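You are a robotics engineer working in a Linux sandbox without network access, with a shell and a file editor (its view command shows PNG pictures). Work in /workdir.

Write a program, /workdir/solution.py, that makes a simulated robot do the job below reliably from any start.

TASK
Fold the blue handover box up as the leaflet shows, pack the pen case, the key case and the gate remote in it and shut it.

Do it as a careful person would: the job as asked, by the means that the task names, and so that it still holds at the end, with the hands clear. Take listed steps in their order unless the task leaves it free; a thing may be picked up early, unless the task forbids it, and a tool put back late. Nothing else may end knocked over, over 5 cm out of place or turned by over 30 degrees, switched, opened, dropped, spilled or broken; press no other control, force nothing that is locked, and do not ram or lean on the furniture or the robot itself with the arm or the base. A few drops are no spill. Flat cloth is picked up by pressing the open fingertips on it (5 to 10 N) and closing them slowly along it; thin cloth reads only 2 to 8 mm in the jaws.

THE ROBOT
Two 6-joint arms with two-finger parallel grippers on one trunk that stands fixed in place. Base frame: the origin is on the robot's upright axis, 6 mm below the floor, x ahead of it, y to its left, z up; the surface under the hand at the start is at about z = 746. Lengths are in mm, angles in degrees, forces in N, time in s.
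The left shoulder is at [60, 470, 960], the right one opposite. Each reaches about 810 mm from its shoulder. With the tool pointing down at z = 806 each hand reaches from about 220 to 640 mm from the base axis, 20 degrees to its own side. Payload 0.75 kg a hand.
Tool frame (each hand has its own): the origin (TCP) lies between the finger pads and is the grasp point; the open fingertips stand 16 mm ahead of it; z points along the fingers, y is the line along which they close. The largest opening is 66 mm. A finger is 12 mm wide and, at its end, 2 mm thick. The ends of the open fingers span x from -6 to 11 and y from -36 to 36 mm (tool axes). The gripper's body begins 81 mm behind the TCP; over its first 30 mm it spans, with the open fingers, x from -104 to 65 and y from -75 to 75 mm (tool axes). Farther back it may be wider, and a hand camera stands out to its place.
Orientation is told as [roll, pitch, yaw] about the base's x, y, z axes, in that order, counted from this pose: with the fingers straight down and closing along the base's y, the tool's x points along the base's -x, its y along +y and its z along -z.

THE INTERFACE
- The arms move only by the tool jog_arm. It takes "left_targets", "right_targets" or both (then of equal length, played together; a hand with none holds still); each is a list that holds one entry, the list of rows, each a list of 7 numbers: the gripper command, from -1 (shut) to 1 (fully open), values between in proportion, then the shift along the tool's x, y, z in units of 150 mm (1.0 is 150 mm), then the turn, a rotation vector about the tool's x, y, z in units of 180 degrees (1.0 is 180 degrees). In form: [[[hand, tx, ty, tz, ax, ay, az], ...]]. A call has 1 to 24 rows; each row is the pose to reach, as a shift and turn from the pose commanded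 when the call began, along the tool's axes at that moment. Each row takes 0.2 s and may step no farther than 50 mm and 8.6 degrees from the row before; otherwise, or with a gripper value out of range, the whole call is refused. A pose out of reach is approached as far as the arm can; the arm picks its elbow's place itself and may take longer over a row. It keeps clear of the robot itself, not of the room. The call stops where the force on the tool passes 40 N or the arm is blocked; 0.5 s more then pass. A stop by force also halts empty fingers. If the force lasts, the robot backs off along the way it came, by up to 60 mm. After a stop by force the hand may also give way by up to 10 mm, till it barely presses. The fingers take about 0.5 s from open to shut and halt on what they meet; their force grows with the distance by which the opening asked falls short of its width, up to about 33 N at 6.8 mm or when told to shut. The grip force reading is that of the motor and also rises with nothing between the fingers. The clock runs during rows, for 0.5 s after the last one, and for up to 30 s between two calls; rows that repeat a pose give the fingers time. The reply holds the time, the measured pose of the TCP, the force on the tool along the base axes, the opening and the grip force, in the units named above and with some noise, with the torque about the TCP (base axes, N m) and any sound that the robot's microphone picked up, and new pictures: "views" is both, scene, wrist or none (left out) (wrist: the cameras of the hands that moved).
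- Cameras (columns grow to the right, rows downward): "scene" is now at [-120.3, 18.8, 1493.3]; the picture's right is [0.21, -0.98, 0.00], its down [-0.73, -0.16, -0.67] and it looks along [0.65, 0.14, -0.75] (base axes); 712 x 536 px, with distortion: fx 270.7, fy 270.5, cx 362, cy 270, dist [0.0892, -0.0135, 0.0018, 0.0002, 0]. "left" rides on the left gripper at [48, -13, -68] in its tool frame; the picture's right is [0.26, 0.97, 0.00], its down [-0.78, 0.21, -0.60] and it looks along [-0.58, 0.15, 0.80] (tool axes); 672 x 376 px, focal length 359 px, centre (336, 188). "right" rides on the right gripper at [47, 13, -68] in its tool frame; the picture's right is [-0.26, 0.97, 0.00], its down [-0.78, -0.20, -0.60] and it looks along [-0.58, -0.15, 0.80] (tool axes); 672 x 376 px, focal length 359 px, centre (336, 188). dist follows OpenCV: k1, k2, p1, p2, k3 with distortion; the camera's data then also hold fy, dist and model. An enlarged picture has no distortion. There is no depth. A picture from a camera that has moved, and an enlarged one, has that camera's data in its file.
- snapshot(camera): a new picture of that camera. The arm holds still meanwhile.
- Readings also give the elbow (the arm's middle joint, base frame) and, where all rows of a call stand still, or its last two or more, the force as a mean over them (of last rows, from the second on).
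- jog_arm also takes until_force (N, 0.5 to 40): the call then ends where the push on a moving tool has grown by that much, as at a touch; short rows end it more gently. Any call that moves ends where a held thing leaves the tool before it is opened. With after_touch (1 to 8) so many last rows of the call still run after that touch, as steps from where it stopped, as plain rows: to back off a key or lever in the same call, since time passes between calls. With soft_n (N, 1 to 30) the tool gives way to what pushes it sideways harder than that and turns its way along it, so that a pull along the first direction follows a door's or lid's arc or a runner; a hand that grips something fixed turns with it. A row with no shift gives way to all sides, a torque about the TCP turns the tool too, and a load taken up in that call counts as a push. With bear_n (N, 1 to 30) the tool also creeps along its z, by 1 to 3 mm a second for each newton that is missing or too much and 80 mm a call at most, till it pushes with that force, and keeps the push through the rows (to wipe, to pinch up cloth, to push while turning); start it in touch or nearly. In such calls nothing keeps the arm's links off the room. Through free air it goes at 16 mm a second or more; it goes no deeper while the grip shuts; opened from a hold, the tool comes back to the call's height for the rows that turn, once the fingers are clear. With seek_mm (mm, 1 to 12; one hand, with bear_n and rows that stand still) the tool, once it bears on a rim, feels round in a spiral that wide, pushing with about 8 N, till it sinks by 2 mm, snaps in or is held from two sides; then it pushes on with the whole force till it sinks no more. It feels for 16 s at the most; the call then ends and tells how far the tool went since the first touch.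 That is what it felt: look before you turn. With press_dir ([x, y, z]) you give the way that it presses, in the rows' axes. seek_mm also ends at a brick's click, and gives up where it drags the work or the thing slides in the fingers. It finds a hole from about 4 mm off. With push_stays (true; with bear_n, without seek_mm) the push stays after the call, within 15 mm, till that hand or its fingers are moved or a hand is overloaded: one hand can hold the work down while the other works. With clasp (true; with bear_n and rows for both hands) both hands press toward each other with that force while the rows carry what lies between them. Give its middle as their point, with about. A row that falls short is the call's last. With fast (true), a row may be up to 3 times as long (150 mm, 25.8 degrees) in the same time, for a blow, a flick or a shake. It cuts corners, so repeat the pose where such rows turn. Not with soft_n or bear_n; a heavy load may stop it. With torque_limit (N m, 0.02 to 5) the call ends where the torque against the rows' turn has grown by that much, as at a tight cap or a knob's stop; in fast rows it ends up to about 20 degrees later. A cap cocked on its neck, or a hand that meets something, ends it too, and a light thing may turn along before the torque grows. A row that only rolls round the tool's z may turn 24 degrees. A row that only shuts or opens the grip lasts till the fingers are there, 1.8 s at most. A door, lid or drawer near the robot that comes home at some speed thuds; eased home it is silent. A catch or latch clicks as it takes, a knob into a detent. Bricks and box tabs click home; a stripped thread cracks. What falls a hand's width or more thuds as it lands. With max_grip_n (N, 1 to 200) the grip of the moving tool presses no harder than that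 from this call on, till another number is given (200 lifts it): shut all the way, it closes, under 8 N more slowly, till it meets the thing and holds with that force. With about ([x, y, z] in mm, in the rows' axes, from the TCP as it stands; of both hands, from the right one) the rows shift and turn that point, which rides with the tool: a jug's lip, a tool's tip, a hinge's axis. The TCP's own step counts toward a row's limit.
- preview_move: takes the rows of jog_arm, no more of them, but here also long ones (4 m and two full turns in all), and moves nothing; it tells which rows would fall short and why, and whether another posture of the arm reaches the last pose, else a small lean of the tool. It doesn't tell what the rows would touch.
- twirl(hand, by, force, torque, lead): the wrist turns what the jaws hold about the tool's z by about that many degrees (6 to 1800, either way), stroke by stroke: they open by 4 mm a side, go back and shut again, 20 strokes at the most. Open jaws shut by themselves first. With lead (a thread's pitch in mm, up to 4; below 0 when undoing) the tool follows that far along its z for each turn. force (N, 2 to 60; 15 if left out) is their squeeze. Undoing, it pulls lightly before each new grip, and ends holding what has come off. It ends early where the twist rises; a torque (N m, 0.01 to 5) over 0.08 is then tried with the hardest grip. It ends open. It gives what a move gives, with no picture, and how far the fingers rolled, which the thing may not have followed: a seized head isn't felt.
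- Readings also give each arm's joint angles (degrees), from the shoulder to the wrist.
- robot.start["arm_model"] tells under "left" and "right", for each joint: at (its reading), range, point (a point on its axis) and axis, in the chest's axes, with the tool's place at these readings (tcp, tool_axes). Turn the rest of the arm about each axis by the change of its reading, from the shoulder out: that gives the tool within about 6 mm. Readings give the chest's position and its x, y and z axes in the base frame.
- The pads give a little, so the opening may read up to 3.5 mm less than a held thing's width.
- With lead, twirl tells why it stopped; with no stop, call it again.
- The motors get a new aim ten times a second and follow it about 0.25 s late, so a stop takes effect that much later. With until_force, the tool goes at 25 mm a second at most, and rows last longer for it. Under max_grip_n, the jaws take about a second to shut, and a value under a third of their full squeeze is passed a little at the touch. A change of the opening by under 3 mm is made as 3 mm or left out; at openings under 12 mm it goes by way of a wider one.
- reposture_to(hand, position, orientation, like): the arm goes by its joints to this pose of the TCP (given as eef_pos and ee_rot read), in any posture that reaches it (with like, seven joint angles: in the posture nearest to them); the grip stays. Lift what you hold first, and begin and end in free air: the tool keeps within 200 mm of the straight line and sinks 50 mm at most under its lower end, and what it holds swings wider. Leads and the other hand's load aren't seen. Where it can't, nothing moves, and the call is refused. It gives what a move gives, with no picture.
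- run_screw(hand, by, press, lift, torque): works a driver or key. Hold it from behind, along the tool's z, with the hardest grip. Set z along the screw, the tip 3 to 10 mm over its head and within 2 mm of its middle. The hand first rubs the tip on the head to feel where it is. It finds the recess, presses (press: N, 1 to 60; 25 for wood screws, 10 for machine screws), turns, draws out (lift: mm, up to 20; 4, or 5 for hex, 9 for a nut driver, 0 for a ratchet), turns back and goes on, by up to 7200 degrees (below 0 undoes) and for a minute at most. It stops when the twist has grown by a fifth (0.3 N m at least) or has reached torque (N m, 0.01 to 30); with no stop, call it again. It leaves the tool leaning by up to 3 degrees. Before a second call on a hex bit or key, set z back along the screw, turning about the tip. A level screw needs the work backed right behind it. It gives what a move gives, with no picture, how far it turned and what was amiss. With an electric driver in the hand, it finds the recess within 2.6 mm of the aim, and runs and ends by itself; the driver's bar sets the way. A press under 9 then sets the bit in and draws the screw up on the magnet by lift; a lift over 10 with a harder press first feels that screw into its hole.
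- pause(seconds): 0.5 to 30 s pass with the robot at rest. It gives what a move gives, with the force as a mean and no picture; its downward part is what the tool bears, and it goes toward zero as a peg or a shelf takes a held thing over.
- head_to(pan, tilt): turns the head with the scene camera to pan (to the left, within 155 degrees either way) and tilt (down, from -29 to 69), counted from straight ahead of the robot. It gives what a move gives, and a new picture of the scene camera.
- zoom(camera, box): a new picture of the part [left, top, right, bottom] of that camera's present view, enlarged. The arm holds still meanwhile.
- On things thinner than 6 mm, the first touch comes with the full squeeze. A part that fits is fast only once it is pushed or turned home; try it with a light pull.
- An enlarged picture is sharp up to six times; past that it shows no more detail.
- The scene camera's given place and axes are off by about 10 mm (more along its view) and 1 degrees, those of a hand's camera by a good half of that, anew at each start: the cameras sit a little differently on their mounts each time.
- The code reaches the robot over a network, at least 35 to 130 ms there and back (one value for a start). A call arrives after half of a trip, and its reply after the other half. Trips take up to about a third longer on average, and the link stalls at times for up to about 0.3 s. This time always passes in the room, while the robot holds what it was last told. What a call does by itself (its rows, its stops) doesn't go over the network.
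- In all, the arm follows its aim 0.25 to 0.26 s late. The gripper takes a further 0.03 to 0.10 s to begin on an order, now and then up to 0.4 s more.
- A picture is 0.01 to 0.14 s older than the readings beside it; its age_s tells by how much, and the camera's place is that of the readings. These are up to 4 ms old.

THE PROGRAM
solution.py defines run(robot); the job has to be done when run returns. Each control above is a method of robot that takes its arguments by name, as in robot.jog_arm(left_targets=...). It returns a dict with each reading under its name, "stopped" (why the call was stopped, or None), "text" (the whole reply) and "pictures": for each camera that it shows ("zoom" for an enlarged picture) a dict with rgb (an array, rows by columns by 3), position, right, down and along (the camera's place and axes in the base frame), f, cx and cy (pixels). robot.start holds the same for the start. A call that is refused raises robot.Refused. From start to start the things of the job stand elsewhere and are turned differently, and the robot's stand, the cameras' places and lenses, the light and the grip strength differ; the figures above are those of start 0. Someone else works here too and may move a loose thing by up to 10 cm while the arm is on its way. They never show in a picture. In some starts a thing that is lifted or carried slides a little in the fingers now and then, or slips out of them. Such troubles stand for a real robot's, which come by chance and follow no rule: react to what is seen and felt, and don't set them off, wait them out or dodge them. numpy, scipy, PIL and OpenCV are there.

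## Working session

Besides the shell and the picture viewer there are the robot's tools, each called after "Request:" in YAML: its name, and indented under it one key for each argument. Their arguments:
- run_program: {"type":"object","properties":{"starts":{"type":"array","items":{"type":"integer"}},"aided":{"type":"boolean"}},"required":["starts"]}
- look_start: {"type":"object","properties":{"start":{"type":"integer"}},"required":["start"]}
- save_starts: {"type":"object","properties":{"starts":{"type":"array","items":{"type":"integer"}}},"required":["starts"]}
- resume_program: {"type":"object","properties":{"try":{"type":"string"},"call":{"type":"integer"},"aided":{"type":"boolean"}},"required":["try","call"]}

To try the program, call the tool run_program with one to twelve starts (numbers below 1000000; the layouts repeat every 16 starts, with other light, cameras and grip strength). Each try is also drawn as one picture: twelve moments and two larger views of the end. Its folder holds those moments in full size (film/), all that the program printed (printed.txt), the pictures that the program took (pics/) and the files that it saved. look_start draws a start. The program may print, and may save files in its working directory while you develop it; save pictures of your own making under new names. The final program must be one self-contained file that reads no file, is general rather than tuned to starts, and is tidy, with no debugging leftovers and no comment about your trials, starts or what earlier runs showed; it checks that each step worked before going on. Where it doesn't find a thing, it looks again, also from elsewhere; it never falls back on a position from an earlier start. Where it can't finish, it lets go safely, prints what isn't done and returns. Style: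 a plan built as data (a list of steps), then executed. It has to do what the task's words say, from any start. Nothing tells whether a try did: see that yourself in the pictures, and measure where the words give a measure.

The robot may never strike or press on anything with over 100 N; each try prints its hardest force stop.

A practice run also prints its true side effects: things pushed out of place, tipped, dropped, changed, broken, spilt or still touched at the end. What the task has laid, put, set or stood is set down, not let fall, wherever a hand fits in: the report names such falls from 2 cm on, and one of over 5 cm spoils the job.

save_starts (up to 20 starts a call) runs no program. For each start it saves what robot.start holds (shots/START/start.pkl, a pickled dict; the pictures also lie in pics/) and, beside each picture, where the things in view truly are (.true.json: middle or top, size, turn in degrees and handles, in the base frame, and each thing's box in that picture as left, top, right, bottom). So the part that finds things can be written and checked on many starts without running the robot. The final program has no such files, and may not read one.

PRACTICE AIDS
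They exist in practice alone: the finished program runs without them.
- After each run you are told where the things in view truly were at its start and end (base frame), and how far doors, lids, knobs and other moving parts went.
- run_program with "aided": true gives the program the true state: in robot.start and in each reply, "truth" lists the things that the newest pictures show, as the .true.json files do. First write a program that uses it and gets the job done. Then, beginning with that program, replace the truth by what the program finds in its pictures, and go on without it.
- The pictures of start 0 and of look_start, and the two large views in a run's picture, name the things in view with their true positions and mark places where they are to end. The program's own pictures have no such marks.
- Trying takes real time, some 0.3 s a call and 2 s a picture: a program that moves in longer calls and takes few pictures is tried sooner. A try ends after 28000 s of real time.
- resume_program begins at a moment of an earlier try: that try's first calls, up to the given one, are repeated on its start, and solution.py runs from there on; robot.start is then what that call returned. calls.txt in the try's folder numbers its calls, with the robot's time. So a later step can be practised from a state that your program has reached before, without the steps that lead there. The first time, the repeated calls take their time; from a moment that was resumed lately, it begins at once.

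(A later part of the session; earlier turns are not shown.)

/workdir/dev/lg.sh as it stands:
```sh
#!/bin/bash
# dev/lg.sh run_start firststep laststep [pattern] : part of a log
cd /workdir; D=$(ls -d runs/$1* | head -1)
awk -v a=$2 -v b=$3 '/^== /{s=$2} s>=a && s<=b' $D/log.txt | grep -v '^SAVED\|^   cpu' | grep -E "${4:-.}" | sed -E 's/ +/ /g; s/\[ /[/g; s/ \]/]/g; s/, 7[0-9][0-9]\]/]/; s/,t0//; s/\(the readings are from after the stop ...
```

Request:
run_program:
  starts: [0,3,4,9,11,12,13,15,1,2,5,6]
  aided: true

```text
start 0: the program ran to its end; ended at 1652 s after 704 calls; force stops 0; side effects: none; picture: runs/092_start0/film.png
truly, at the start (base frame, mm): blue handover box middle [463.0, 194.0, 748.0], turned -6.0 degrees; pen case middle [538.0, -149.0, 761.0], turned -81.0 degrees; blue handover box inside top [464.0, 196.0, 749.0], turned -6.0 degrees; key case middle [408.0, -139.0, 761.0], turned -78.0 degrees; gate remote middle [477.0, -176.0, 760.0], turned -90.0 degrees; blue handover box left front ear middle [333.0, 103.0, 748.0], turned to -0.0 degrees (shut 90.0, open 0.0); blue handover box left side middle [344.0, 207.0, 748.0], turned to 0.0 degrees (shut 90.0, open 0.0); handover goods tray middle [475.0, -156.0, 751.0], turned -83.0 degrees; blue handover box front wall middle [452.0, 90.0, 748.0], turned to -0.0 degrees (shut 90.0, open 0.0); blue handover box wall top middle [449.0, 61.0, 748.0], turned to -0.0 degrees (shut 90.0, open 0.0); blue handover box left back ear middle [356.0, 311.0, 748.0], turned to 0.0 degrees (shut 90.0, open 0.0); blue handover box inner wall middle [446.0, 33.0, 748.0], turned to -0.0 degrees (shut 90.0, open 0.0); blue handover box back wall middle [475.0, 298.0, 748.0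], turned to -0.0 degrees (shut 90.0, open 0.0); blue handover box right front ear middle [571.0, 77.0, 748.0], turned to -0.0 degrees (shut 90.0, open 0.0); blue handover box right side middle [582.0, 181.0, 748.0], turned to 0.0 degrees (shut 90.0, open 0.0); blue handover box left lid wing middle [377.0, 412.0, 748.0], turned to 0.0 degrees (shut 90.0, open 0.0)
truly, at the end (base frame, mm): blue handover box middle [423.0, 31.0, 748.0], turned 10.0 degrees; pen case middle [422.0, 60.0, 759.0], turned -170.0 degrees; blue handover box inside top [423.0, 33.0, 749.0], turned 10.0 degrees; key case middle [388.0, 0.0, 759.0], turned -171.0 degrees
truly, parts that move: blue handover box left front ear turns from 90 (shut) to 0 (open) degrees: -0 at the start, -17.8 to 145.2 on the way, 89.6 at the end; blue handover box left side turns from 90 (shut) to 0 (open) degrees: 0 at the start, 0 to 144.1 on the way, 89.7 at the end; blue handover box front wall turns from 90 (shut) to 0 (open) degrees: -0 at the start, -0.1 to 90.4 on the way, 89.4 at the end; blue handover box wall top turns from 90 (shut) to 0 (open) degrees: -0 at the start, -0 to 97.1 on the way, 89.1 at the end; blue handover box left back ear turns from 90 (shut) to 0 (open) degrees: 0 at the start, -18.1 to 143 on the way, 89.5 at the end; blue handover box inner wall turns from 90 (shut) to 0 (open) degrees: -0 at the start, -0 to 104.9 on the way, 90.1 at the end; blue handover box back wall turns from 90 (shut) to 0 (open) degrees: -0 at the start, -0.5 to 90.5 on the way, 87.7 at the end; blue handover box right front ear turns from 90 (shut) to 0 (open) degrees: -0 at the start, -18.7 to 139.8 on the way, 89.6 at the end

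start 3: the program ran to its end; ended at 1664 s after 773 calls; force stops 0; side effects: none; picture: runs/092_start3/film.png
truly, at the start (base frame, mm): blue handover box middle [360.0, 173.0, 745.0], turned 26.0 degrees; pen case middle [445.0, -178.0, 758.0], turned -88.0 degrees; blue handover box inside top [359.0, 174.0, 746.0], turned 26.0 degrees; key case middle [316.0, -154.0, 758.0], turned -85.0 degrees; gate remote middle [381.0, -198.0, 757.0], turned -97.0 degrees; blue handover box left side middle [253.0, 119.0, 745.0], turned to 0.0 degrees (shut 90.0, open 0.0); blue handover box front wall middle [407.0, 79.0, 745.0], turned to -0.0 degrees (shut 90.0, open 0.0); blue handover box left front ear middle [300.0, 25.0, 745.0], turned to -0.0 degrees (shut 90.0, open 0.0); blue handover box wall top middle [420.0, 53.0, 745.0], turned to -0.0 degrees (shut 90.0, open 0.0); blue handover box back wall middle [314.0, 266.0, 745.0], turned to -0.0 degrees (shut 90.0, open 0.0); blue handover box left back ear middle [207.0, 213.0, 745.0], turned to 0.0 degrees (shut 90.0, open 0.0); blue handover box inner wall middle [432.0, 27.0, 745.0], turned to -0.0 degrees (shut 90.0, open 0.0); blue handover box right side middle [467.0, 226.0, 745.0], turned to -0.0 degrees (shut 90.0, open 0.0); blue handover box right front ear middle [514.0, 132.0, 745.0], turned to -0.0 degrees (shut 90.0, open 0.0); blue handover box right back ear middle [421.0, 319.0, 745.0], turned to 0.0 degrees (shut 90.0, open 0.0); blue handover box lid middle [269.0, 356.0, 745.0], turned to -0.0 degrees (shut 90.0, open 0.0)
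truly, at the end (base frame, mm): blue handover box middle [348.0, 20.0, 745.0], turned 13.0 degrees; blue handover box inside top [348.0, 21.0, 746.0], turned 13.0 degrees; key case middle [311.0, -16.0, 756.0], turned 13.0 degrees
truly, parts that move: blue handover box left side turns from 90 (shut) to 0 (open) degrees: 0 at the start, 0 to 145.3 on the way, 89.7 at the end; blue handover box front wall turns from 90 (shut) to 0 (open) degrees: -0 at the start, -0 to 90.3 on the way, 89.4 at the end; blue handover box left front ear turns from 90 (shut) to 0 (open) degrees: -0 at the start, -20.9 to 141.6 on the way, 89.6 at the end; blue handover box wall top turns from 90 (shut) to 0 (open) degrees: -0 at the start, -0 to 96.5 on the way, 91.6 at the end; blue handover box back wall turns from 90 (shut) to 0 (open) degrees: -0 at the start, -2.2 to 90.5 on the way, 87.6 at the end; blue handover box left back ear turns from 90 (shut) to 0 (open) degrees: 0 at the start, -21.2 to 143 on the way, 89.5 at the end; blue handover box inner wall turns from 90 (shut) to 0 (open) degrees: -0 at the start, -0 to 107.2 on the way, 87.6 at the end; blue handover box right side turns from 90 (shut) to 0 (open) degrees: -0 at the start, -0 to 143.9 on the way, 89.7 at the end

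start 4: the program ran to its end; ended at 1200 s after 517 calls; force stops 0; side effects: none; picture: runs/092_start4/film.png
truly, at the start (base frame, mm): blue handover box middle [433.0, 88.0, 749.0], turned -2.0 degrees; pen case middle [443.0, -246.0, 762.0], turned -86.0 degrees; blue handover box inside top [433.0, 89.0, 750.0], turned -2.0 degrees; key case middle [314.0, -226.0, 762.0], turned -83.0 degrees; gate remote middle [380.0, -268.0, 761.0], turned -95.0 degrees; handover goods tray middle [379.0, -248.0, 752.0], turned -88.0 degrees; blue handover box left side middle [313.0, 91.0, 749.0], turned to 0.0 degrees (shut 90.0, open 0.0); blue handover box left front ear middle [310.0, -14.0, 749.0], turned to -0.0 degrees (shut 90.0, open 0.0); blue handover box left back ear middle [316.0, 195.0, 749.0], turned to 0.0 degrees (shut 90.0, open 0.0); blue handover box front wall middle [430.0, -17.0, 749.0], turned to -0.0 degrees (shut 90.0, open 0.0); blue handover box wall top middle [429.0, -46.0, 749.0], turned to -0.0 degrees (shut 90.0, open 0.0); blue handover box back wall middle [436.0, 192.0, 749.0], turned to -0.0 degrees (shut 90.0, open 0.0); blue handover box inner wall middle [428.0, -74.0, 749.0], turned to -0.0 degrees (shut 90.0, open 0.0); blue handover box left lid wing middle [330.0, 298.0, 749.0], turned to 0.0 degrees (shut 90.0, open 0.0); blue handover box lid middle [439.0, 292.0, 749.0], turned to 0.0 degrees (shut 90.0, open 0.0); blue handover box right side middle [552.0, 84.0, 749.0], turned to 0.0 degrees (shut 90.0, open 0.0)
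truly, at the end (base frame, mm): blue handover box middle [384.0, 126.0, 749.0], turned 24.0 degrees; pen case middle [443.0, -246.0, 762.0], turned -86.0 degrees; blue handover box inside top [383.0, 127.0, 751.0], turned 24.0 degrees; key case middle [314.0, -226.0, 762.0], turned -83.0 degrees; gate remote middle [380.0, -268.0, 761.0], turned -95.0 degrees; blue handover box lid flap middle [262.0, 399.0, 749.0], turned to 0.1 degrees (shut 90.0, open 0.0); blue handover box right lid wing middle [399.0, 360.0, 749.0], turned to 0.4 degrees (shut 90.0, open 0.0); blue handover box lid middle [301.0, 313.0, 749.0], turned to -0.2 degrees (shut 90.0, open 0.0); handover goods tray middle [379.0, -248.0, 752.0], turned -88.0 degrees; blue handover box left lid wing middle [200.0, 271.0, 749.0], turned to -0.8 degrees (shut 90.0, open 0.0); blue handover box right back ear middle [413.0, 222.0, 775.0], turned to 89.5 degrees (shut 90.0, open 0.0)
truly, parts that move: blue handover box left side turns from 90 (shut) to 0 (open) degrees: 0 at the start, 0 to 145.7 on the way, 89.2 at the end; blue handover box left front ear turns from 90 (shut) to 0 (open) degrees: -0 at the start, -22 to 133.3 on the way, 89.6 at the end; blue handover box left back ear turns from 90 (shut) to 0 (open) degrees: 0 at the start, -22.3 to 144.9 on the way, 85.6 at the end; blue handover box front wall turns from 90 (shut) to 0 (open) degrees: -0 at the start, -0 to 90 on the way, 89.4 at the end; blue handover box wall top turns from 90 (shut) to 0 (open) degrees: -0 at the start, -0 to 88.8 on the way, 88.8 at the end; blue handover box back wall turns from 90 (shut) to 0 (open) degrees: -0 at the start, -4.5 to 0.2 on the way, 0.2 at the end; blue handover box inner wall turns from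 90 (shut) to 0 (open) degrees: -0 at the start, -0 to 108.4 on the way, 90.4 at the end; blue handover box left lid wing turns from 90 (shut) to 0 (open) degrees: 0 at the start, -2.1 to 0 on the way, -0.8 at the end

start 9: the program ran to its end; ended at 245 s after 133 calls; force stops 0; side effects: none; picture: runs/092_start9/film.png
truly, at the start (base frame, mm): blue handover box middle [368.0, 189.0, 741.0], turned 13.0 degrees; pen case middle [431.0, -178.0, 754.0], turned -95.0 degrees; blue handover box inside top [368.0, 190.0, 742.0], turned 13.0 degrees; key case middle [306.0, -138.0, 754.0], turned -92.0 degrees; gate remote middle [365.0, -191.0, 753.0], turned -104.0 degrees; handover goods tray middle [367.0, -171.0, 744.0], turned -97.0 degrees; blue handover box inner wall middle [405.0, 31.0, 741.0], turned to -0.0 degrees (shut 90.0, open 0.0); blue handover box wall top middle [399.0, 59.0, 741.0], turned to -0.0 degrees (shut 90.0, open 0.0); blue handover box left front ear middle [276.0, 59.0, 741.0], turned to -0.0 degrees (shut 90.0, open 0.0); blue handover box left side middle [252.0, 161.0, 741.0], turned to 0.0 degrees (shut 90.0, open 0.0); blue handover box front wall middle [392.0, 87.0, 741.0], turned to -0.0 degrees (shut 90.0, open 0.0); blue handover box back wall middle [344.0, 291.0, 741.0], turned to -0.0 degrees (shut 90.0, open 0.0); blue handover box left back ear middle [228.0, 262.0, 741.0], turned to 0.0 degrees (shut 90.0, open 0.0); blue handover box right side middle [484.0, 216.0, 741.0], turned to 0.0 degrees (shut 90.0, open 0.0); blue handover box right front ear middle [509.0, 114.0, 741.0], turned to -0.0 degrees (shut 90.0, open 0.0); blue handover box right back ear middle [460.0, 318.0,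 741.0], turned to 0.0 degrees (shut 90.0, open 0.0)
truly, at the end (base frame, mm): blue handover box middle [380.0, 189.0, 741.0], turned 13.0 degrees; pen case middle [431.0, -178.0, 754.0], turned -95.0 degrees; blue handover box inside top [380.0, 191.0, 742.0], turned 13.0 degrees; key case middle [306.0, -138.0, 754.0], turned -92.0 degrees; gate remote middle [365.0, -191.0, 753.0], turned -104.0 degrees; blue handover box lid flap middle [311.0, 481.0, 741.0], turned to 0.0 degrees (shut 90.0, open 0.0); blue handover box lid middle [333.0, 388.0, 741.0], turned to 0.0 degrees (shut 90.0, open 0.0); blue handover box right lid wing middle [438.0, 417.0, 741.0], turned to 0.0 degrees (shut 90.0, open 0.0); blue handover box left lid wing middle [226.0, 366.0, 741.0], turned to 0.0 degrees (shut 90.0, open 0.0); blue handover box back wall middle [356.0, 291.0, 741.0], turned to -0.0 degrees (shut 90.0, open 0.0); blue handover box right back ear middle [472.0, 319.0, 741.0], turned to 0.0 degrees (shut 90.0, open 0.0); blue handover box left back ear middle [240.0, 263.0, 741.0], turned to 0.0 degrees (shut 90.0, open 0.0)
truly, parts that move: blue handover box inner wall turns from 90 (shut) to 0 (open) degrees: -0 at the start, -0 to -0 on the way, -0 at the end; blue handover box wall top turns from 90 (shut) to 0 (open) degrees: -0 at the start, -0 to -0 on the way, -0 at the end; blue handover box left front ear turns from 90 (shut) to 0 (open) degrees: -0 at the start, -0 to -0 on the way, 0 at the end; blue handover box left side turns from 90 (shut) to 0 (open) degrees: 0 at the start, 0 to 0 on the way, 0 at the end; blue handover box front wall turns from 90 (shut) to 0 (open) degrees: -0 at the start, -0 to -0 on the way, 0 at the end; blue handover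 box back wall turns from 90 (shut) to 0 (open) degrees: -0 at the start, -0 to -0 on the way, -0 at the end; blue handover box left back ear turns from 90 (shut) to 0 (open) degrees: 0 at the start, 0 to 0 on the way, 0 at the end; blue handover box right side turns from 90 (shut) to 0 (open) degrees: 0 at the start, 0 to 0 on the way, 0 at the end

start 11: the program ran to its end; ended at 1725 s after 767 calls; force stops 1, the hardest at 40 N; side effects: none; picture: runs/092_start11/film.png
truly, at the start (base frame, mm): blue handover box middle [479.0, 88.0, 735.0], turned 5.0 degrees; pen case middle [532.0, -244.0, 748.0], turned -76.0 degrees; blue handover box inside top [479.0, 90.0, 736.0], turned 5.0 degrees; key case middle [402.0, -246.0, 748.0], turned -73.0 degrees; gate remote middle [474.0, -277.0, 747.0], turned -85.0 degrees; blue handover box left side middle [360.0, 77.0, 735.0], turned to 0.0 degrees (shut 90.0, open 0.0); blue handover box left back ear middle [351.0, 181.0, 735.0], turned to 0.0 degrees (shut 90.0, open 0.0); handover goods tray middle [470.0, -257.0, 738.0], turned -78.0 degrees; blue handover box left front ear middle [369.0, -27.0, 735.0], turned to -0.0 degrees (shut 90.0, open 0.0); blue handover box left lid wing middle [352.0, 285.0, 735.0], turned to 0.0 degrees (shut 90.0, open 0.0); blue handover box inner wall middle [493.0, -74.0, 735.0], turned to -0.0 degrees (shut 90.0, open 0.0); blue handover box back wall middle [470.0, 192.0, 735.0], turned to -0.0 degrees (shut 90.0, open 0.0); blue handover box wall top middle [491.0, -45.0, 735.0], turned to -0.0 degrees (shut 90.0, open 0.0); blue handover box front wall middle [488.0, -17.0, 735.0], turned to -0.0 degrees (shut 90.0, open 0.0); blue handover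 box lid middle [461.0, 291.0, 735.0], turned to 0.0 degrees (shut 90.0, open 0.0)
truly, at the end (base frame, mm): blue handover box middle [399.0, 8.0, 735.0], turned 28.0 degrees; pen case middle [388.0, 33.0, 746.0], turned -152.0 degrees; blue handover box inside top [399.0, 9.0, 736.0], turned 28.0 degrees; key case middle [374.0, -34.0, 746.0], turned 28.0 degrees
truly, parts that move: blue handover box left side turns from 90 (shut) to 0 (open) degrees: 0 at the start, 0 to 145.8 on the way, 89.7 at the end; blue handover box left back ear turns from 90 (shut) to 0 (open) degrees: 0 at the start, -22.4 to 145.4 on the way, 89.4 at the end; blue handover box left front ear turns from 90 (shut) to 0 (open) degrees: -0 at the start, -22.1 to 134.2 on the way, 89.6 at the end; blue handover box left lid wing turns from 90 (shut) to 0 (open) degrees: 0 at the start, -3.9 to 146.7 on the way, 87.9 at the end; blue handover box inner wall turns from 90 (shut) to 0 (open) degrees: -0 at the start, -0 to 107.4 on the way, 85.2 at the end; blue handover box back wall turns from 90 (shut) to 0 (open) degrees: -0 at the start, -0.6 to 90.5 on the way, 87.5 at the end; blue handover box wall top turns from 90 (shut) to 0 (open) degrees: -0 at the start, -0 to 95.9 on the way, 93.9 at the end; blue handover box front wall turns from 90 (shut) to 0 (open) degrees: -0 at the start, -0 to 90.4 on the way, 89.5 at the end

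start 12: the program ran to its end; ended at 1704 s after 769 calls; force stops 1, the hardest at 40 N; side effects: none; picture: runs/092_start12/film.png
truly, at the start (base frame, mm): blue handover box middle [351.0, 93.0, 737.0], turned 25.0 degrees; pen case middle [484.0, -251.0, 751.0], turned 86.0 degrees; blue handover box inside top [350.0, 95.0, 739.0], turned 25.0 degrees; key case middle [609.0, -288.0, 751.0], turned 89.0 degrees; gate remote middle [550.0, -237.0, 750.0], turned 77.0 degrees; blue handover box front wall middle [395.0, -2.0, 737.0], turned to -0.0 degrees (shut 90.0, open 0.0); blue handover box wall top middle [407.0, -28.0, 737.0], turned to -0.0 degrees (shut 90.0, open 0.0); blue handover box left side middle [242.0, 44.0, 737.0], turned to -0.0 degrees (shut 90.0, open 0.0); blue handover box left front ear middle [286.0, -52.0, 737.0], turned to -0.0 degrees (shut 90.0, open 0.0); blue handover box inner wall middle [418.0, -54.0, 737.0], turned to -0.0 degrees (shut 90.0, open 0.0); blue handover box back wall middle [308.0, 189.0, 737.0], turned to -0.0 degrees (shut 90.0, open 0.0); blue handover box right side middle [460.0, 143.0, 737.0], turned to -0.0 degrees (shut 90.0, open 0.0); blue handover box right front ear middle [503.0, 47.0, 737.0], turned to -0.0 degrees (shut 90.0, open 0.0); blue handover box right back ear middle [416.0, 238.0, 737.0], turned to 0.0 degrees (shut 90.0, open 0.0); blue handover box lid middle [266.0, 279.0, 737.0], turned to -0.0 degrees (shut 90.0, open 0.0); handover goods tray middle [548.0, -257.0, 741.0], turned 84.0 degrees
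truly, at the end (base frame, mm): blue handover box middle [419.0, 25.0, 737.0], turned 22.0 degrees; pen case middle [410.0, 53.0, 749.0], turned 22.0 degrees; blue handover box inside top [419.0, 27.0, 739.0], turned 22.0 degrees; key case middle [391.0, -12.0, 749.0], turned 22.0 degrees; gate remote middle [469.0, 18.0, 748.0], turned 22.0 degrees
truly, parts that move: blue handover box front wall turns from 90 (shut) to 0 (open) degrees: -0 at the start, -0 to 90.4 on the way, 89.5 at the end; blue handover box wall top turns from 90 (shut) to 0 (open) degrees: -0 at the start, -0 to 96.7 on the way, 93 at the end; blue handover box left side turns from 90 (shut) to 0 (open) degrees: -0 at the start, -0 to 145 on the way, 89.7 at the end; blue handover box left front ear turns from 90 (shut) to 0 (open) degrees: -0 at the start, -20 to 145.2 on the way, 89.6 at the end; blue handover box inner wall turns from 90 (shut) to 0 (open) degrees: -0 at the start, -0 to 108.1 on the way, 86.2 at the end; blue handover box back wall turns from 90 (shut) to 0 (open) degrees: -0 at the start, -0.7 to 90.5 on the way, 87.7 at the end; blue handover box right side turns from 90 (shut) to 0 (open) degrees: -0 at the start, -0 to 144.7 on the way, 89.7 at the end; blue handover box right front ear turns from 90 (shut) to 0 (open) degrees: -0 at the start, -19.1 to 141.2 on the way, 89.6 at the end

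start 13: the program ran to its end; ended at 1891 s after 874 calls; force stops 1, the hardest at 40 N; side effects: none; picture: runs/092_start13/film.png
truly, at the start (base frame, mm): blue handover box middle [387.0, 195.0, 734.0], turned -12.0 degrees; pen case middle [330.0, -173.0, 747.0], turned 79.0 degrees; blue handover box inside top [387.0, 196.0, 735.0], turned -12.0 degrees; key case middle [450.0, -225.0, 747.0], turned 82.0 degrees; gate remote middle [397.0, -167.0, 746.0], turned 70.0 degrees; blue handover box front wall middle [365.0, 92.0, 734.0], turned to -0.0 degrees (shut 90.0, open 0.0); blue handover box wall top middle [360.0, 64.0, 734.0], turned to -0.0 degrees (shut 90.0, open 0.0); blue handover box inner wall middle [354.0, 36.0, 734.0], turned to -0.0 degrees (shut 90.0, open 0.0); blue handover box left front ear middle [248.0, 116.0, 734.0], turned to -0.0 degrees (shut 90.0, open 0.0); blue handover box right front ear middle [483.0, 68.0, 734.0], turned to -0.0 degrees (shut 90.0, open 0.0); blue handover box left side middle [269.0, 219.0, 734.0], turned to -0.0 degrees (shut 90.0, open 0.0); blue handover box right side middle [504.0, 170.0, 734.0], turned to 0.0 degrees (shut 90.0, open 0.0); handover goods tray middle [393.0, -187.0, 737.0], turned 77.0 degrees; blue handover box back wall middle [408.0, 297.0, 734.0], turned to -0.0 degrees (shut 90.0, open 0.0); blue handover box left back ear middle [291.0, 321.0, 734.0], turned to 0.0 degrees (shut 90.0, open 0.0); blue handover box right back ear middle [525.0, 273.0, 734.0], turned to 0.0 degrees (shut 90.0, open 0.0)
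truly, at the end (base frame, mm): blue handover box middle [408.0, 32.0, 734.0], turned 16.0 degrees; pen case middle [404.0, 60.0, 745.0], turned -164.0 degrees; blue handover box inside top [408.0, 34.0, 735.0], turned 16.0 degrees
truly, parts that move: blue handover box front wall turns from 90 (shut) to 0 (open) degrees: -0 at the start, -0.2 to 90.4 on the way, 89.4 at the end; blue handover box wall top turns from 90 (shut) to 0 (open) degrees: -0 at the start, -0 to 97 on the way, 91.4 at the end; blue handover box inner wall turns from 90 (shut) to 0 (open) degrees: -0 at the start, -0 to 105.6 on the way, 87.8 at the end; blue handover box left front ear turns from 90 (shut) to 0 (open) degrees: -0 at the start, -17.5 to 139.6 on the way, 89.6 at the end; blue handover box right front ear turns from 90 (shut) to 0 (open) degrees: -0 at the start, -17.9 to 137.5 on the way, 89.6 at the end; blue handover box left side turns from 90 (shut) to 0 (open) degrees: -0 at the start, -0 to 144 on the way, 89.7 at the end; blue handover box right side turns from 90 (shut) to 0 (open) degrees: 0 at the start, 0 to 144.1 on the way, 89.7 at the end; blue handover box back wall turns from 90 (shut) to 0 (open) degrees: -0 at the start, -0.5 to 90.5 on the way, 87.7 at the end

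start 15: the program ran to its end; ended at 127 s after 73 calls; force stops 0; side effects: none; picture: runs/092_start15/film.png
truly, at the start (base frame, mm): blue handover box middle [354.0, 232.0, 742.0], turned -18.0 degrees; pen case middle [461.0, -88.0, 756.0], turned -63.0 degrees; blue handover box inside top [355.0, 233.0, 744.0], turned -18.0 degrees; key case middle [335.0, -120.0, 756.0], turned -60.0 degrees; gate remote middle [412.0, -133.0, 755.0], turned -72.0 degrees; blue handover box right back ear middle [500.0, 294.0, 742.0], turned to 0.0 degrees (shut 90.0, open 0.0); blue handover box back wall middle [386.0, 331.0, 742.0], turned to -0.0 degrees (shut 90.0, open 0.0); blue handover box right lid wing middle [522.0, 396.0, 742.0], turned to 0.0 degrees (shut 90.0, open 0.0); blue handover box lid middle [417.0, 426.0, 742.0], turned to 0.0 degrees (shut 90.0, open 0.0); blue handover box right side middle [468.0, 195.0, 742.0], turned to 0.0 degrees (shut 90.0, open 0.0); handover box leaflet middle [684.0, 362.0, 873.0], turned -71.0 degrees; blue handover box left back ear middle [272.0, 367.0, 742.0], turned to 0.0 degrees (shut 90.0, open 0.0); blue handover box lid flap middle [446.0, 517.0, 742.0], turned to 0.0 degrees (shut 90.0, open 0.0); blue handover box left lid wing middle [314.0, 462.0, 742.0], turned to 0.0 degrees (shut 90.0, open 0.0); blue handover box left side middle [240.0, 268.0, 742.0], turned to 0.0 degrees (shut 90.0, open 0.0); blue handover box right front ear middle [436.0, 95.0, 742.0], turned to -0.0 degrees (shut 90.0, open 0.0)
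truly, at the end (base frame, mm): blue handover box middle [338.0, 203.0, 742.0], turned -19.0 degrees; pen case middle [461.0, -88.0, 756.0], turned -63.0 degrees; blue handover box inside top [338.0, 205.0, 744.0], turned -19.0 degrees; gate remote middle [412.0, -133.0, 755.0], turned -72.0 degrees; blue handover box left lid wing middle [301.0, 435.0, 742.0], turned to 0.0 degrees (shut 90.0, open 0.0); blue handover box lid flap middle [433.0, 487.0, 742.0], turned to 0.0 degrees (shut 90.0, open 0.0); blue handover box lid middle [403.0, 397.0, 742.0], turned to -0.0 degrees (shut 90.0, open 0.0); blue handover box left back ear middle [258.0, 340.0, 742.0], turned to 0.0 degrees (shut 90.0, open 0.0); blue handover box back wall middle [371.0, 303.0, 742.0], turned to 0.0 degrees (shut 90.0, open 0.0); blue handover box right lid wing middle [507.0, 365.0, 742.0], turned to 0.0 degrees (shut 90.0, open 0.0); blue handover box left side middle [224.0, 241.0, 742.0], turned to 0.0 degrees (shut 90.0, open 0.0)
truly, parts that move: blue handover box right back ear turns from 90 (shut) to 0 (open) degrees: 0 at the start, 0 to 0 on the way, 0 at the end; blue handover box back wall turns from 90 (shut) to 0 (open) degrees: -0 at the start, -0 to -0 on the way, 0 at the end; blue handover box right lid wing turns from 90 (shut) to 0 (open) degrees: 0 at the start, 0 to 0 on the way, 0 at the end; blue handover box lid turns from 90 (shut) to 0 (open) degrees: 0 at the start, 0 to 0 on the way, -0 at the end; blue handover box right side turns from 90 (shut) to 0 (open) degrees: 0 at the start, 0 to 0 on the way, 0 at the end; blue handover box left back ear turns from 90 (shut) to 0 (open) degrees: 0 at the start, 0 to 0 on the way, 0 at the end; blue handover box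 lid flap turns from 90 (shut) to 0 (open) degrees: 0 at the start, 0 to 0 on the way, 0 at the end; blue handover box left lid wing turns from 90 (shut) to 0 (open) degrees: 0 at the start, 0 to 0 on the way, 0 at the end

start 1: the program ran to its end; ended at 2224 s after 1022 calls; force stops 6, the hardest at 40 N; side effects: none; picture: runs/092_start1/film.png
truly, at the start (base frame, mm): blue handover box middle [512.0, 216.0, 733.0], turned -27.0 degrees; pen case middle [372.0, -117.0, 746.0], turned -130.0 degrees; blue handover box inside top [513.0, 217.0, 734.0], turned -27.0 degrees; key case middle [294.0, -12.0, 746.0], turned -127.0 degrees; gate remote middle [311.0, -88.0, 745.0], turned -139.0 degrees; blue handover box left front ear middle [357.0, 177.0, 733.0], turned to -0.0 degrees (shut 90.0, open 0.0); handover goods tray middle [325.0, -74.0, 736.0], turned -132.0 degrees; blue handover box left side middle [406.0, 271.0, 733.0], turned to 0.0 degrees (shut 90.0, open 0.0); blue handover box front wall middle [464.0, 122.0, 733.0], turned to -0.0 degrees (shut 90.0, open 0.0); blue handover box wall top middle [450.0, 97.0, 733.0], turned to -0.0 degrees (shut 90.0, open 0.0); blue handover box inner wall middle [437.0, 72.0, 733.0], turned to -0.0 degrees (shut 90.0, open 0.0); blue handover box left back ear middle [454.0, 363.0, 733.0], turned to 0.0 degrees (shut 90.0, open 0.0); blue handover box back wall middle [560.0, 309.0, 733.0], turned to -0.0 degrees (shut 90.0, open 0.0); blue handover box right front ear middle [570.0, 67.0, 733.0], turned to -0.0 degrees (shut 90.0, open 0.0); blue handover box right side middle [618.0, 160.0, 733.0], turned to 0.0 degrees (shut 90.0, open 0.0); blue handover box left lid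 wing middle [511.0, 450.0, 733.0], turned to 0.0 degrees (shut 90.0, open 0.0)
truly, at the end (base frame, mm): blue handover box middle [503.0, 8.0, 733.0], turned -6.0 degrees; pen case middle [506.0, 43.0, 744.0], turned -4.0 degrees; key case middle [458.0, -8.0, 744.0], turned 173.0 degrees; gate remote middle [544.0, -16.0, 743.0], turned 173.0 degrees
truly, parts that move: blue handover box left front ear turns from 90 (shut) to 0 (open) degrees: -0 at the start, -19.5 to 135.9 on the way, 89.6 at the end; blue handover box left side turns from 90 (shut) to 0 (open) degrees: 0 at the start, 0 to 144.8 on the way, 89.5 at the end; blue handover box front wall turns from 90 (shut) to 0 (open) degrees: -0 at the start, -0.1 to 90.4 on the way, 89.4 at the end; blue handover box wall top turns from 90 (shut) to 0 (open) degrees: -0 at the start, -0 to 97.1 on the way, 92 at the end; blue handover box inner wall turns from 90 (shut) to 0 (open) degrees: -0 at the start, -0 to 106 on the way, 87.1 at the end; blue handover box left back ear turns from 90 (shut) to 0 (open) degrees: 0 at the start, -19.8 to 144.9 on the way, 86.3 at the end; blue handover box back wall turns from 90 (shut) to 0 (open) degrees: -0 at the start, -0.9 to 90.9 on the way, 45.4 at the end; blue handover box right front ear turns from 90 (shut) to 0 (open) degrees: -0 at the start, -18.2 to 137.1 on the way, 89.6 at the end

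start 2: the program ran to its end; ended at 1621 s after 712 calls; force stops 1, the hardest at 40 N; side effects: none; picture: runs/092_start2/film.png
truly, at the start (base frame, mm): blue handover box middle [410.0, 181.0, 741.0], turned 14.0 degrees; pen case middle [421.0, -165.0, 755.0], turned -94.0 degrees; blue handover box inside top [409.0, 182.0, 743.0], turned 14.0 degrees; key case middle [296.0, -127.0, 755.0], turned -91.0 degrees; gate remote middle [355.0, -178.0, 754.0], turned -103.0 degrees; blue handover box left front ear middle [318.0, 51.0, 741.0], turned to -0.0 degrees (shut 90.0, open 0.0); handover goods tray middle [357.0, -159.0, 745.0], turned -96.0 degrees; blue handover box left side middle [293.0, 153.0, 741.0], turned to 0.0 degrees (shut 90.0, open 0.0); blue handover box front wall middle [434.0, 79.0, 741.0], turned to -0.0 degrees (shut 90.0, open 0.0); blue handover box wall top middle [441.0, 51.0, 741.0], turned to -0.0 degrees (shut 90.0, open 0.0); blue handover box left back ear middle [269.0, 254.0, 741.0], turned to 0.0 degrees (shut 90.0, open 0.0); blue handover box inner wall middle [448.0, 23.0, 741.0], turned to -0.0 degrees (shut 90.0, open 0.0); blue handover box back wall middle [385.0, 283.0, 741.0], turned to -0.0 degrees (shut 90.0, open 0.0); blue handover box left lid wing middle [255.0, 357.0, 741.0], turned to 0.0 degrees (shut 90.0, open 0.0); blue handover box right front ear middle [550.0, 107.0, 741.0], turned to -0.0 degrees (shut 90.0, open 0.0); blue handover box right side middle [526.0, 209.0, 741.0], turned to 0.0 degrees (shut 90.0, open 0.0)
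truly, at the end (base frame, mm): blue handover box middle [405.0, 55.0, 741.0], turned 18.0 degrees; blue handover box inside top [404.0, 57.0, 743.0], turned 18.0 degrees; key case middle [373.0, 21.0, 753.0], turned -161.0 degrees; gate remote middle [453.0, 48.0, 752.0], turned -163.0 degrees
truly, parts that move: blue handover box left front ear turns from 90 (shut) to 0 (open) degrees: -0 at the start, -19.3 to 134.4 on the way, 89.6 at the end; blue handover box left side turns from 90 (shut) to 0 (open) degrees: 0 at the start, 0 to 144.7 on the way, 89.8 at the end; blue handover box front wall turns from 90 (shut) to 0 (open) degrees: -0 at the start, -0.3 to 90.4 on the way, 89.5 at the end; blue handover box wall top turns from 90 (shut) to 0 (open) degrees: -0 at the start, -0 to 96.9 on the way, 94.8 at the end; blue handover box left back ear turns from 90 (shut) to 0 (open) degrees: 0 at the start, -19.6 to 146.6 on the way, 89.5 at the end; blue handover box inner wall turns from 90 (shut) to 0 (open) degrees: -0 at the start, -0 to 105.8 on the way, 84.3 at the end; blue handover box back wall turns from 90 (shut) to 0 (open) degrees: -0 at the start, -1.6 to 90.5 on the way, 88.1 at the end; blue handover box left lid wing turns from 90 (shut) to 0 (open) degrees: 0 at the start, -0.1 to 148.6 on the way, 88 at the end

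start 5: the program ran to its end; ended at 1538 s after 670 calls; force stops 0; side effects: none; picture: runs/092_start5/film.png
truly, at the start (base frame, mm): blue handover box middle [397.0, 264.0, 740.0], turned 8.0 degrees; pen case middle [407.0, -95.0, 754.0], turned -84.0 degrees; blue handover box inside top [397.0, 266.0, 742.0], turned 8.0 degrees; key case middle [278.0, -79.0, 754.0], turned -81.0 degrees; gate remote middle [345.0, -119.0, 753.0], turned -93.0 degrees; handover goods tray middle [343.0, -99.0, 744.0], turned -86.0 degrees; blue handover box back wall middle [382.0, 368.0, 740.0], turned to -0.0 degrees (shut 90.0, open 0.0); blue handover box right back ear middle [501.0, 384.0, 740.0], turned to 0.0 degrees (shut 90.0, open 0.0); blue handover box right side middle [515.0, 281.0, 740.0], turned to 0.0 degrees (shut 90.0, open 0.0); blue handover box left front ear middle [293.0, 144.0, 740.0], turned to -0.0 degrees (shut 90.0, open 0.0); blue handover box lid middle [368.0, 467.0, 740.0], turned to 0.0 degrees (shut 90.0, open 0.0); blue handover box left back ear middle [264.0, 351.0, 740.0], turned to 0.0 degrees (shut 90.0, open 0.0); blue handover box inner wall middle [419.0, 104.0, 740.0], turned to -0.0 degrees (shut 90.0, open 0.0); blue handover box left side middle [278.0, 248.0, 740.0], turned to 0.0 degrees (shut 90.0, open 0.0); blue handover box right lid wing middle [476.0, 485.0, 740.0], turned to 0.0 degrees (shut 90.0, open 0.0); blue handover box front wall middle [411.0, 161.0, 740.0], turned to -0.0 degrees (shut 90.0, open 0.0)
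truly, at the end (base frame, mm): blue handover box middle [412.0, 157.0, 740.0], turned 11.0 degrees; gate remote middle [458.0, 142.0, 751.0], turned 14.0 degrees; blue handover box back wall middle [397.0, 236.0, 766.0], turned to 88.2 degrees (shut 90.0, open 0.0); blue handover box left back ear middle [333.0, 219.0, 766.0], turned to 89.5 degrees (shut 90.0, open 0.0)
truly, parts that move: blue handover box back wall turns from 90 (shut) to 0 (open) degrees: -0 at the start, -0.2 to 90.5 on the way, 88.2 at the end; blue handover box right back ear turns from 90 (shut) to 0 (open) degrees: 0 at the start, -20.3 to 148.1 on the way, 89.5 at the end; blue handover box right side turns from 90 (shut) to 0 (open) degrees: 0 at the start, 0 to 145 on the way, 89.6 at the end; blue handover box left front ear turns from 90 (shut) to 0 (open) degrees: -0 at the start, -18 to 144.4 on the way, 89.6 at the end; blue handover box lid turns from 90 (shut) to 0 (open) degrees: 0 at the start, -2.7 to 94.4 on the way, 94.4 at the end; blue handover box left back ear turns from 90 (shut) to 0 (open) degrees: 0 at the start, -18.3 to 143.6 on the way, 89.5 at the end; blue handover box inner wall turns from 90 (shut) to 0 (open) degrees: -0 at the start, -0 to 105.3 on the way, 90.3 at the end; blue handover box left side turns from 90 (shut) to 0 (open) degrees: 0 at the start, 0 to 144.2 on the way, 89.6 at the end

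start 6: the program ran to its end; ended at 1892 s after 852 calls; force stops 1, the hardest at 42 N; side effects: none; picture: runs/092_start6/film.png
truly, at the start (base frame, mm): blue handover box middle [450.0, 227.0, 740.0], turned 18.0 degrees; pen case middle [474.0, -79.0, 753.0], turned -84.0 degrees; blue handover box inside top [449.0, 229.0, 741.0], turned 18.0 degrees; key case middle [345.0, -62.0, 753.0], turned -81.0 degrees; gate remote middle [412.0, -103.0, 752.0], turned -93.0 degrees; handover goods tray middle [410.0, -83.0, 743.0], turned -86.0 degrees; blue handover box left side middle [336.0, 191.0, 740.0], turned to 0.0 degrees (shut 90.0, open 0.0); blue handover box left back ear middle [304.0, 290.0, 740.0], turned to 0.0 degrees (shut 90.0, open 0.0); blue handover box left front ear middle [367.0, 91.0, 740.0], turned to -0.0 degrees (shut 90.0, open 0.0); blue handover box back wall middle [418.0, 327.0, 740.0], turned to -0.0 degrees (shut 90.0, open 0.0); blue handover box front wall middle [481.0, 127.0, 740.0], turned to -0.0 degrees (shut 90.0, open 0.0); blue handover box inner wall middle [499.0, 73.0, 740.0], turned to -0.0 degrees (shut 90.0, open 0.0); blue handover box wall top middle [490.0, 100.0, 740.0], turned to -0.0 degrees (shut 90.0, open 0.0); blue handover box left lid wing middle [283.0, 392.0, 740.0], turned to 0.0 degrees (shut 90.0, open 0.0); blue handover box lid middle [388.0, 422.0, 740.0], turned to 0.0 degrees (shut 90.0, open 0.0); blue handover box right side middle [564.0, 263.0, 740.0], turned to 0.0 degrees (shut 90.0, open 0.0)
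truly, at the end (base frame, mm): blue handover box middle [414.0, 166.0, 740.0], turned 19.0 degrees; gate remote middle [464.0, 158.0, 750.0], turned -162.0 degrees; blue handover box back wall middle [388.0, 242.0, 766.0], turned to 87.7 degrees (shut 90.0, open 0.0); blue handover box left back ear middle [327.0, 217.0, 766.0], turned to 89.5 degrees (shut 90.0, open 0.0)
truly, parts that move: blue handover box left side turns from 90 (shut) to 0 (open) degrees: 0 at the start, 0 to 143.3 on the way, 89.7 at the end; blue handover box left back ear turns from 90 (shut) to 0 (open) degrees: 0 at the start, -16 to 147.4 on the way, 89.5 at the end; blue handover box left front ear turns from 90 (shut) to 0 (open) degrees: -0 at the start, -15.3 to 143.7 on the way, 89.6 at the end; blue handover box back wall turns from 90 (shut) to 0 (open) degrees: -0 at the start, -0.3 to 90.5 on the way, 87.7 at the end; blue handover box front wall turns from 90 (shut) to 0 (open) degrees: -0 at the start, -0 to 90.4 on the way, 89.5 at the end; blue handover box inner wall turns from 90 (shut) to 0 (open) degrees: -0 at the start, -0 to 107.8 on the way, 94.8 at the end; blue handover box wall top turns from 90 (shut) to 0 (open) degrees: -0 at the start, -0 to 86.8 on the way, 84.3 at the end; blue handover box left lid wing turns from 90 (shut) to 0 (open) degrees: 0 at the start, -4.9 to 146.4 on the way, 88 at the end
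```

```bash
cd /workdir && cat > dev/sum.sh <<'E'
#!/bin/bash
# dev/sum.sh RUN : troubles of each start
cd /workdir
for D in runs/$1_*; do echo "## $D $(tail -1 $D/log.txt | cut -c1-170)"; awk '/^== /{s=$2} /^While|Traceback|Error|NOT DONE/{print "   " s": "$0}' $D/log.txt | sed 's/While trying to [^:]*://' | uniq -c | cut -c1-150; done
E
chmod +x dev/sum.sh; dev/sum.sh 092
```

```text
## runs/092_start0 ALL DONE box[423, 31, 748],10,t0 L~89.7 R~89.7 LF~89.6 RF~89.6 LB~89.5 RB~89.5 F~89.4 T~89.1 I~90.1 B~87.7 lid~94.9 flap~84.8 LW~88.0 RW~88.2
## runs/092_start1 NOT DONE
      6    26:  the left arm was stopped
      1    26: NOT DONE
## runs/092_start11 ALL DONE box[399, 8, 735],28,t0 L~89.7 R~89.7 LF~89.6 RF~89.6 LB~89.4 RB~89.4 F~89.5 T~93.9 I~85.2 B~87.5 lid~93.1 flap~86.6 LW~87.9 RW~87.9
      1    26:  the right arm was stopped
## runs/092_start12 ALL DONE box[419, 25, 737],22,t0 L~89.7 R~89.7 LF~89.6 RF~89.6 LB~89.5 RB~89.5 F~89.5 T~93.0 I~86.2 B~87.7 lid~94.9 flap~84.8 LW~88.0 RW~88.0
      1    4:  the left arm was stopped
## runs/092_start13 ALL DONE box[408, 32, 734],16,t0 L~89.7 R~89.7 LF~89.6 RF~89.6 LB~89.5 RB~89.5 F~89.4 T~91.4 I~87.8 B~87.7 lid~94.8 flap~84.9 LW~88.0 RW~88.0
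      1    6:  the side does not stay up
      1    6:  the left arm was stopped
## runs/092_start15 NOT DONE
      6    4:  the left hand cannot get at the box
      1    4: NOT DONE
## runs/092_start2 ALL DONE box[405, 55, 741],18,t0 L~89.8 R~89.8 LF~89.6 RF~89.6 LB~89.5 RB~89.5 F~89.5 T~94.8 I~84.3 B~88.1 lid~94.3 flap~85.5 LW~88.0 RW~88.0
      1    4:  the left arm was stopped
## runs/092_start3 ALL DONE box[348, 20, 745],13,t0 L~89.7 R~89.7 LF~89.6 RF~89.6 LB~89.5 RB~89.5 F~89.4 T~91.6 I~87.6 B~87.6 lid~94.8 flap~84.9 LW~88.0 RW~88.0
## runs/092_start4 NOT DONE
      6    15:  the box does not look as it should
      1    15: NOT DONE
## runs/092_start5 ALL DONE box[412, 157, 740],11,t0 L~89.6 R~89.6 LF~89.6 RF~89.6 LB=89.5 RB=89.5 F~89.4 T~88.9 I~90.3 B=88.2 lid~94.4 flap~85.4 LW~88.0 RW~88.4
## runs/092_start6 ALL DONE box[414, 166, 740],19,t0 L~89.7 R~89.7 LF~89.6 RF~89.6 LB=89.5 RB=89.5 F~89.5 T~84.3 I~94.8 B=87.7 lid~94.9 flap~84.8 LW~88.0 RW~88.2
      1    15:  the right arm was stopped
      1    15:  the left arm was stopped
## runs/092_start9 NOT DONE
      6    4:  the left arm was stopped
      1    4: NOT DONE
```

```bash
cd /workdir; dev/lg.sh 092_start9 0 4 | head -32; echo; BOX=1 dev/lg.sh 092_start15 0 4 | head -30
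```

```text
== 0 find the flat blank
== 1 find the tray and the leaflet's stand
map 0.35 [450.8 159.5] 2 0.62 [387.8 -194.5] 84
mat [454.8 159.7] 2
stand 191.8386684257344 -4
== 2 calibrate the left hand
[11] look 465/477 [386. 170.] 14 
calib left 7 7 [2.3 -0.4 0.5 -4.4 0. 0.3] [16.6 -21. -9.3] [1.7 1.4 3. 1.7 2.3 2.4 2.9]
== 3 calibrate the right hand
[29] look 445/457 [386. 170.] 14 
calib right 7 7 [1. 0.1 -0.1 -1.2 0. -2.8] [24.4 -20.9 -9.] [1.6 1.5 2.3 1.3 2.1 1.1 3.2]
== 4 raise the box's left side
[49] look 417/430 [386. 170.] 14 L=0.6
 plan 0.2 [401. 170.] 14 [0.0, 0.0]
 stroke left 0 1 0 0.0
[60] look 368/380 [399. 170.] 14 
 stroke left 0 1 0 0.0
 TXT 65 left hand out of reach, approached as far as the arm can: row 9 (row 9: the arm would meet the robot's body; short by 4.0 mm and 1.0 degrees)
While trying to raise the box's left side: the left arm was stopped
[66] trouble tip [-122.1 2.6 0.7] F [-0.4 2.6 17.4] w 64.0 0.0 
[72] look 447/459 [399. 170.] 14 L=0.7
 stroke left 0 1 0 0.0
 TXT 76 left hand out of reach, approached as far as the arm can: row 8 (row 8: the arm would meet the robot's body; short by 4.0 mm and 1.0 degrees)
While trying to raise the box's left side: the left arm was stopped
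[77] trouble tip [-121.3 0.8 0.7] F [-0.3 3.1 7.9] w 64.0 0.0 
[83] look 447/459 [399. 170.] 14 L=0.7
 stroke left 0 1 0 0.0
 TXT 88 left hand out of reach, approached as far as the arm can: row 9 (row 9: the arm would meet the robot's body; short by 3.0 mm and 1.0 degrees)
While trying to raise the box's left side: the left arm was stopped
[89] trouble tip [-121.6 0.2 0.8] F [0.5 -0.5 7.4] w 64.0 0.1 
[95] look 446/458 [398. 170.] 14 L=0.7
 stroke left 0 1 0 0.0

== 0 find the flat blank
== 1 find the tray and the leaflet's stand
map 0.25 [420.2 268.3] 16 0.59 [414.2 -100.7] 117
mat [427.9 270.5] 16
stand 188.57793976179124 5
== 2 calibrate the left hand
[11] look 524/532 [365. 248.] -17 
calib left 6 6 [0.4 -0.1 0.2 0.3 2.6 6.6] [18.2 12.9 -2.9] [1.2 3.9 3. 1.1 1.5 1.3]
== 3 calibrate the right hand
[27] look 509/516 [365. 248.] -17 
calib right 7 7 [-0.7 -0.4 0.5 3.2 2. 0.1] [21.9 13.5 -2.9] [2.1 2.3 2.5 1.6 3.4 1.4 4.]
== 4 raise the box's left side
[46] look 492/497 [365. 248.] -17 L=-1.0(0.0)
 plan 21.0 [335. 203.] -17 [0.0, 20.4]
 stroke left 0 1 0 0.0
[55] look 345/351 [349. 220.] -18 
While trying to raise the box's left side: the left hand cannot get at the box
[56] trouble tip [-3.1 16.4 67.2] F [0.7 -0.7 -3.6] w 0.0 18.8 box[338, 203],-19 
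[63] look 478/483 [349. 220.] -18 L=-0.5(0.0)
While trying to raise the box's left side: the left hand cannot get at the box
[64] trouble tip [-137. 281.9 315.9] F [0.6 1.4 -1.1] w 66.0 0.1 box[338, 203],-19 
[65] look 478/483 [349. 220.] -18 L=-0.6(0.0)
While trying to raise the box's left side: the left hand cannot get at the box
[66] trouble tip [-137. 281.9 315.9] F [0.6 1.4 -1.1] w 66.0 0.1 box[338, 203],-19 
[67] look 478/483 [349. 220.] -18 L=-0.5(0.0)
While trying to raise the box's left side: the left hand cannot get at the box
[68] trouble tip [-137. 281.9 315.9] F [0.6 1.4 -1.1] w 66.0 0.1 box[338, 203],-19 
[69] look 478/483 [349. 220.] -18 L=-0.5(0.0)
While trying to raise the box's left side: the left hand cannot get at the box
[70] trouble tip [-137. 281.9 315.9] F [0.6 1.4 -1.1] w 66.0 0.1 box[338, 203],-19 
```

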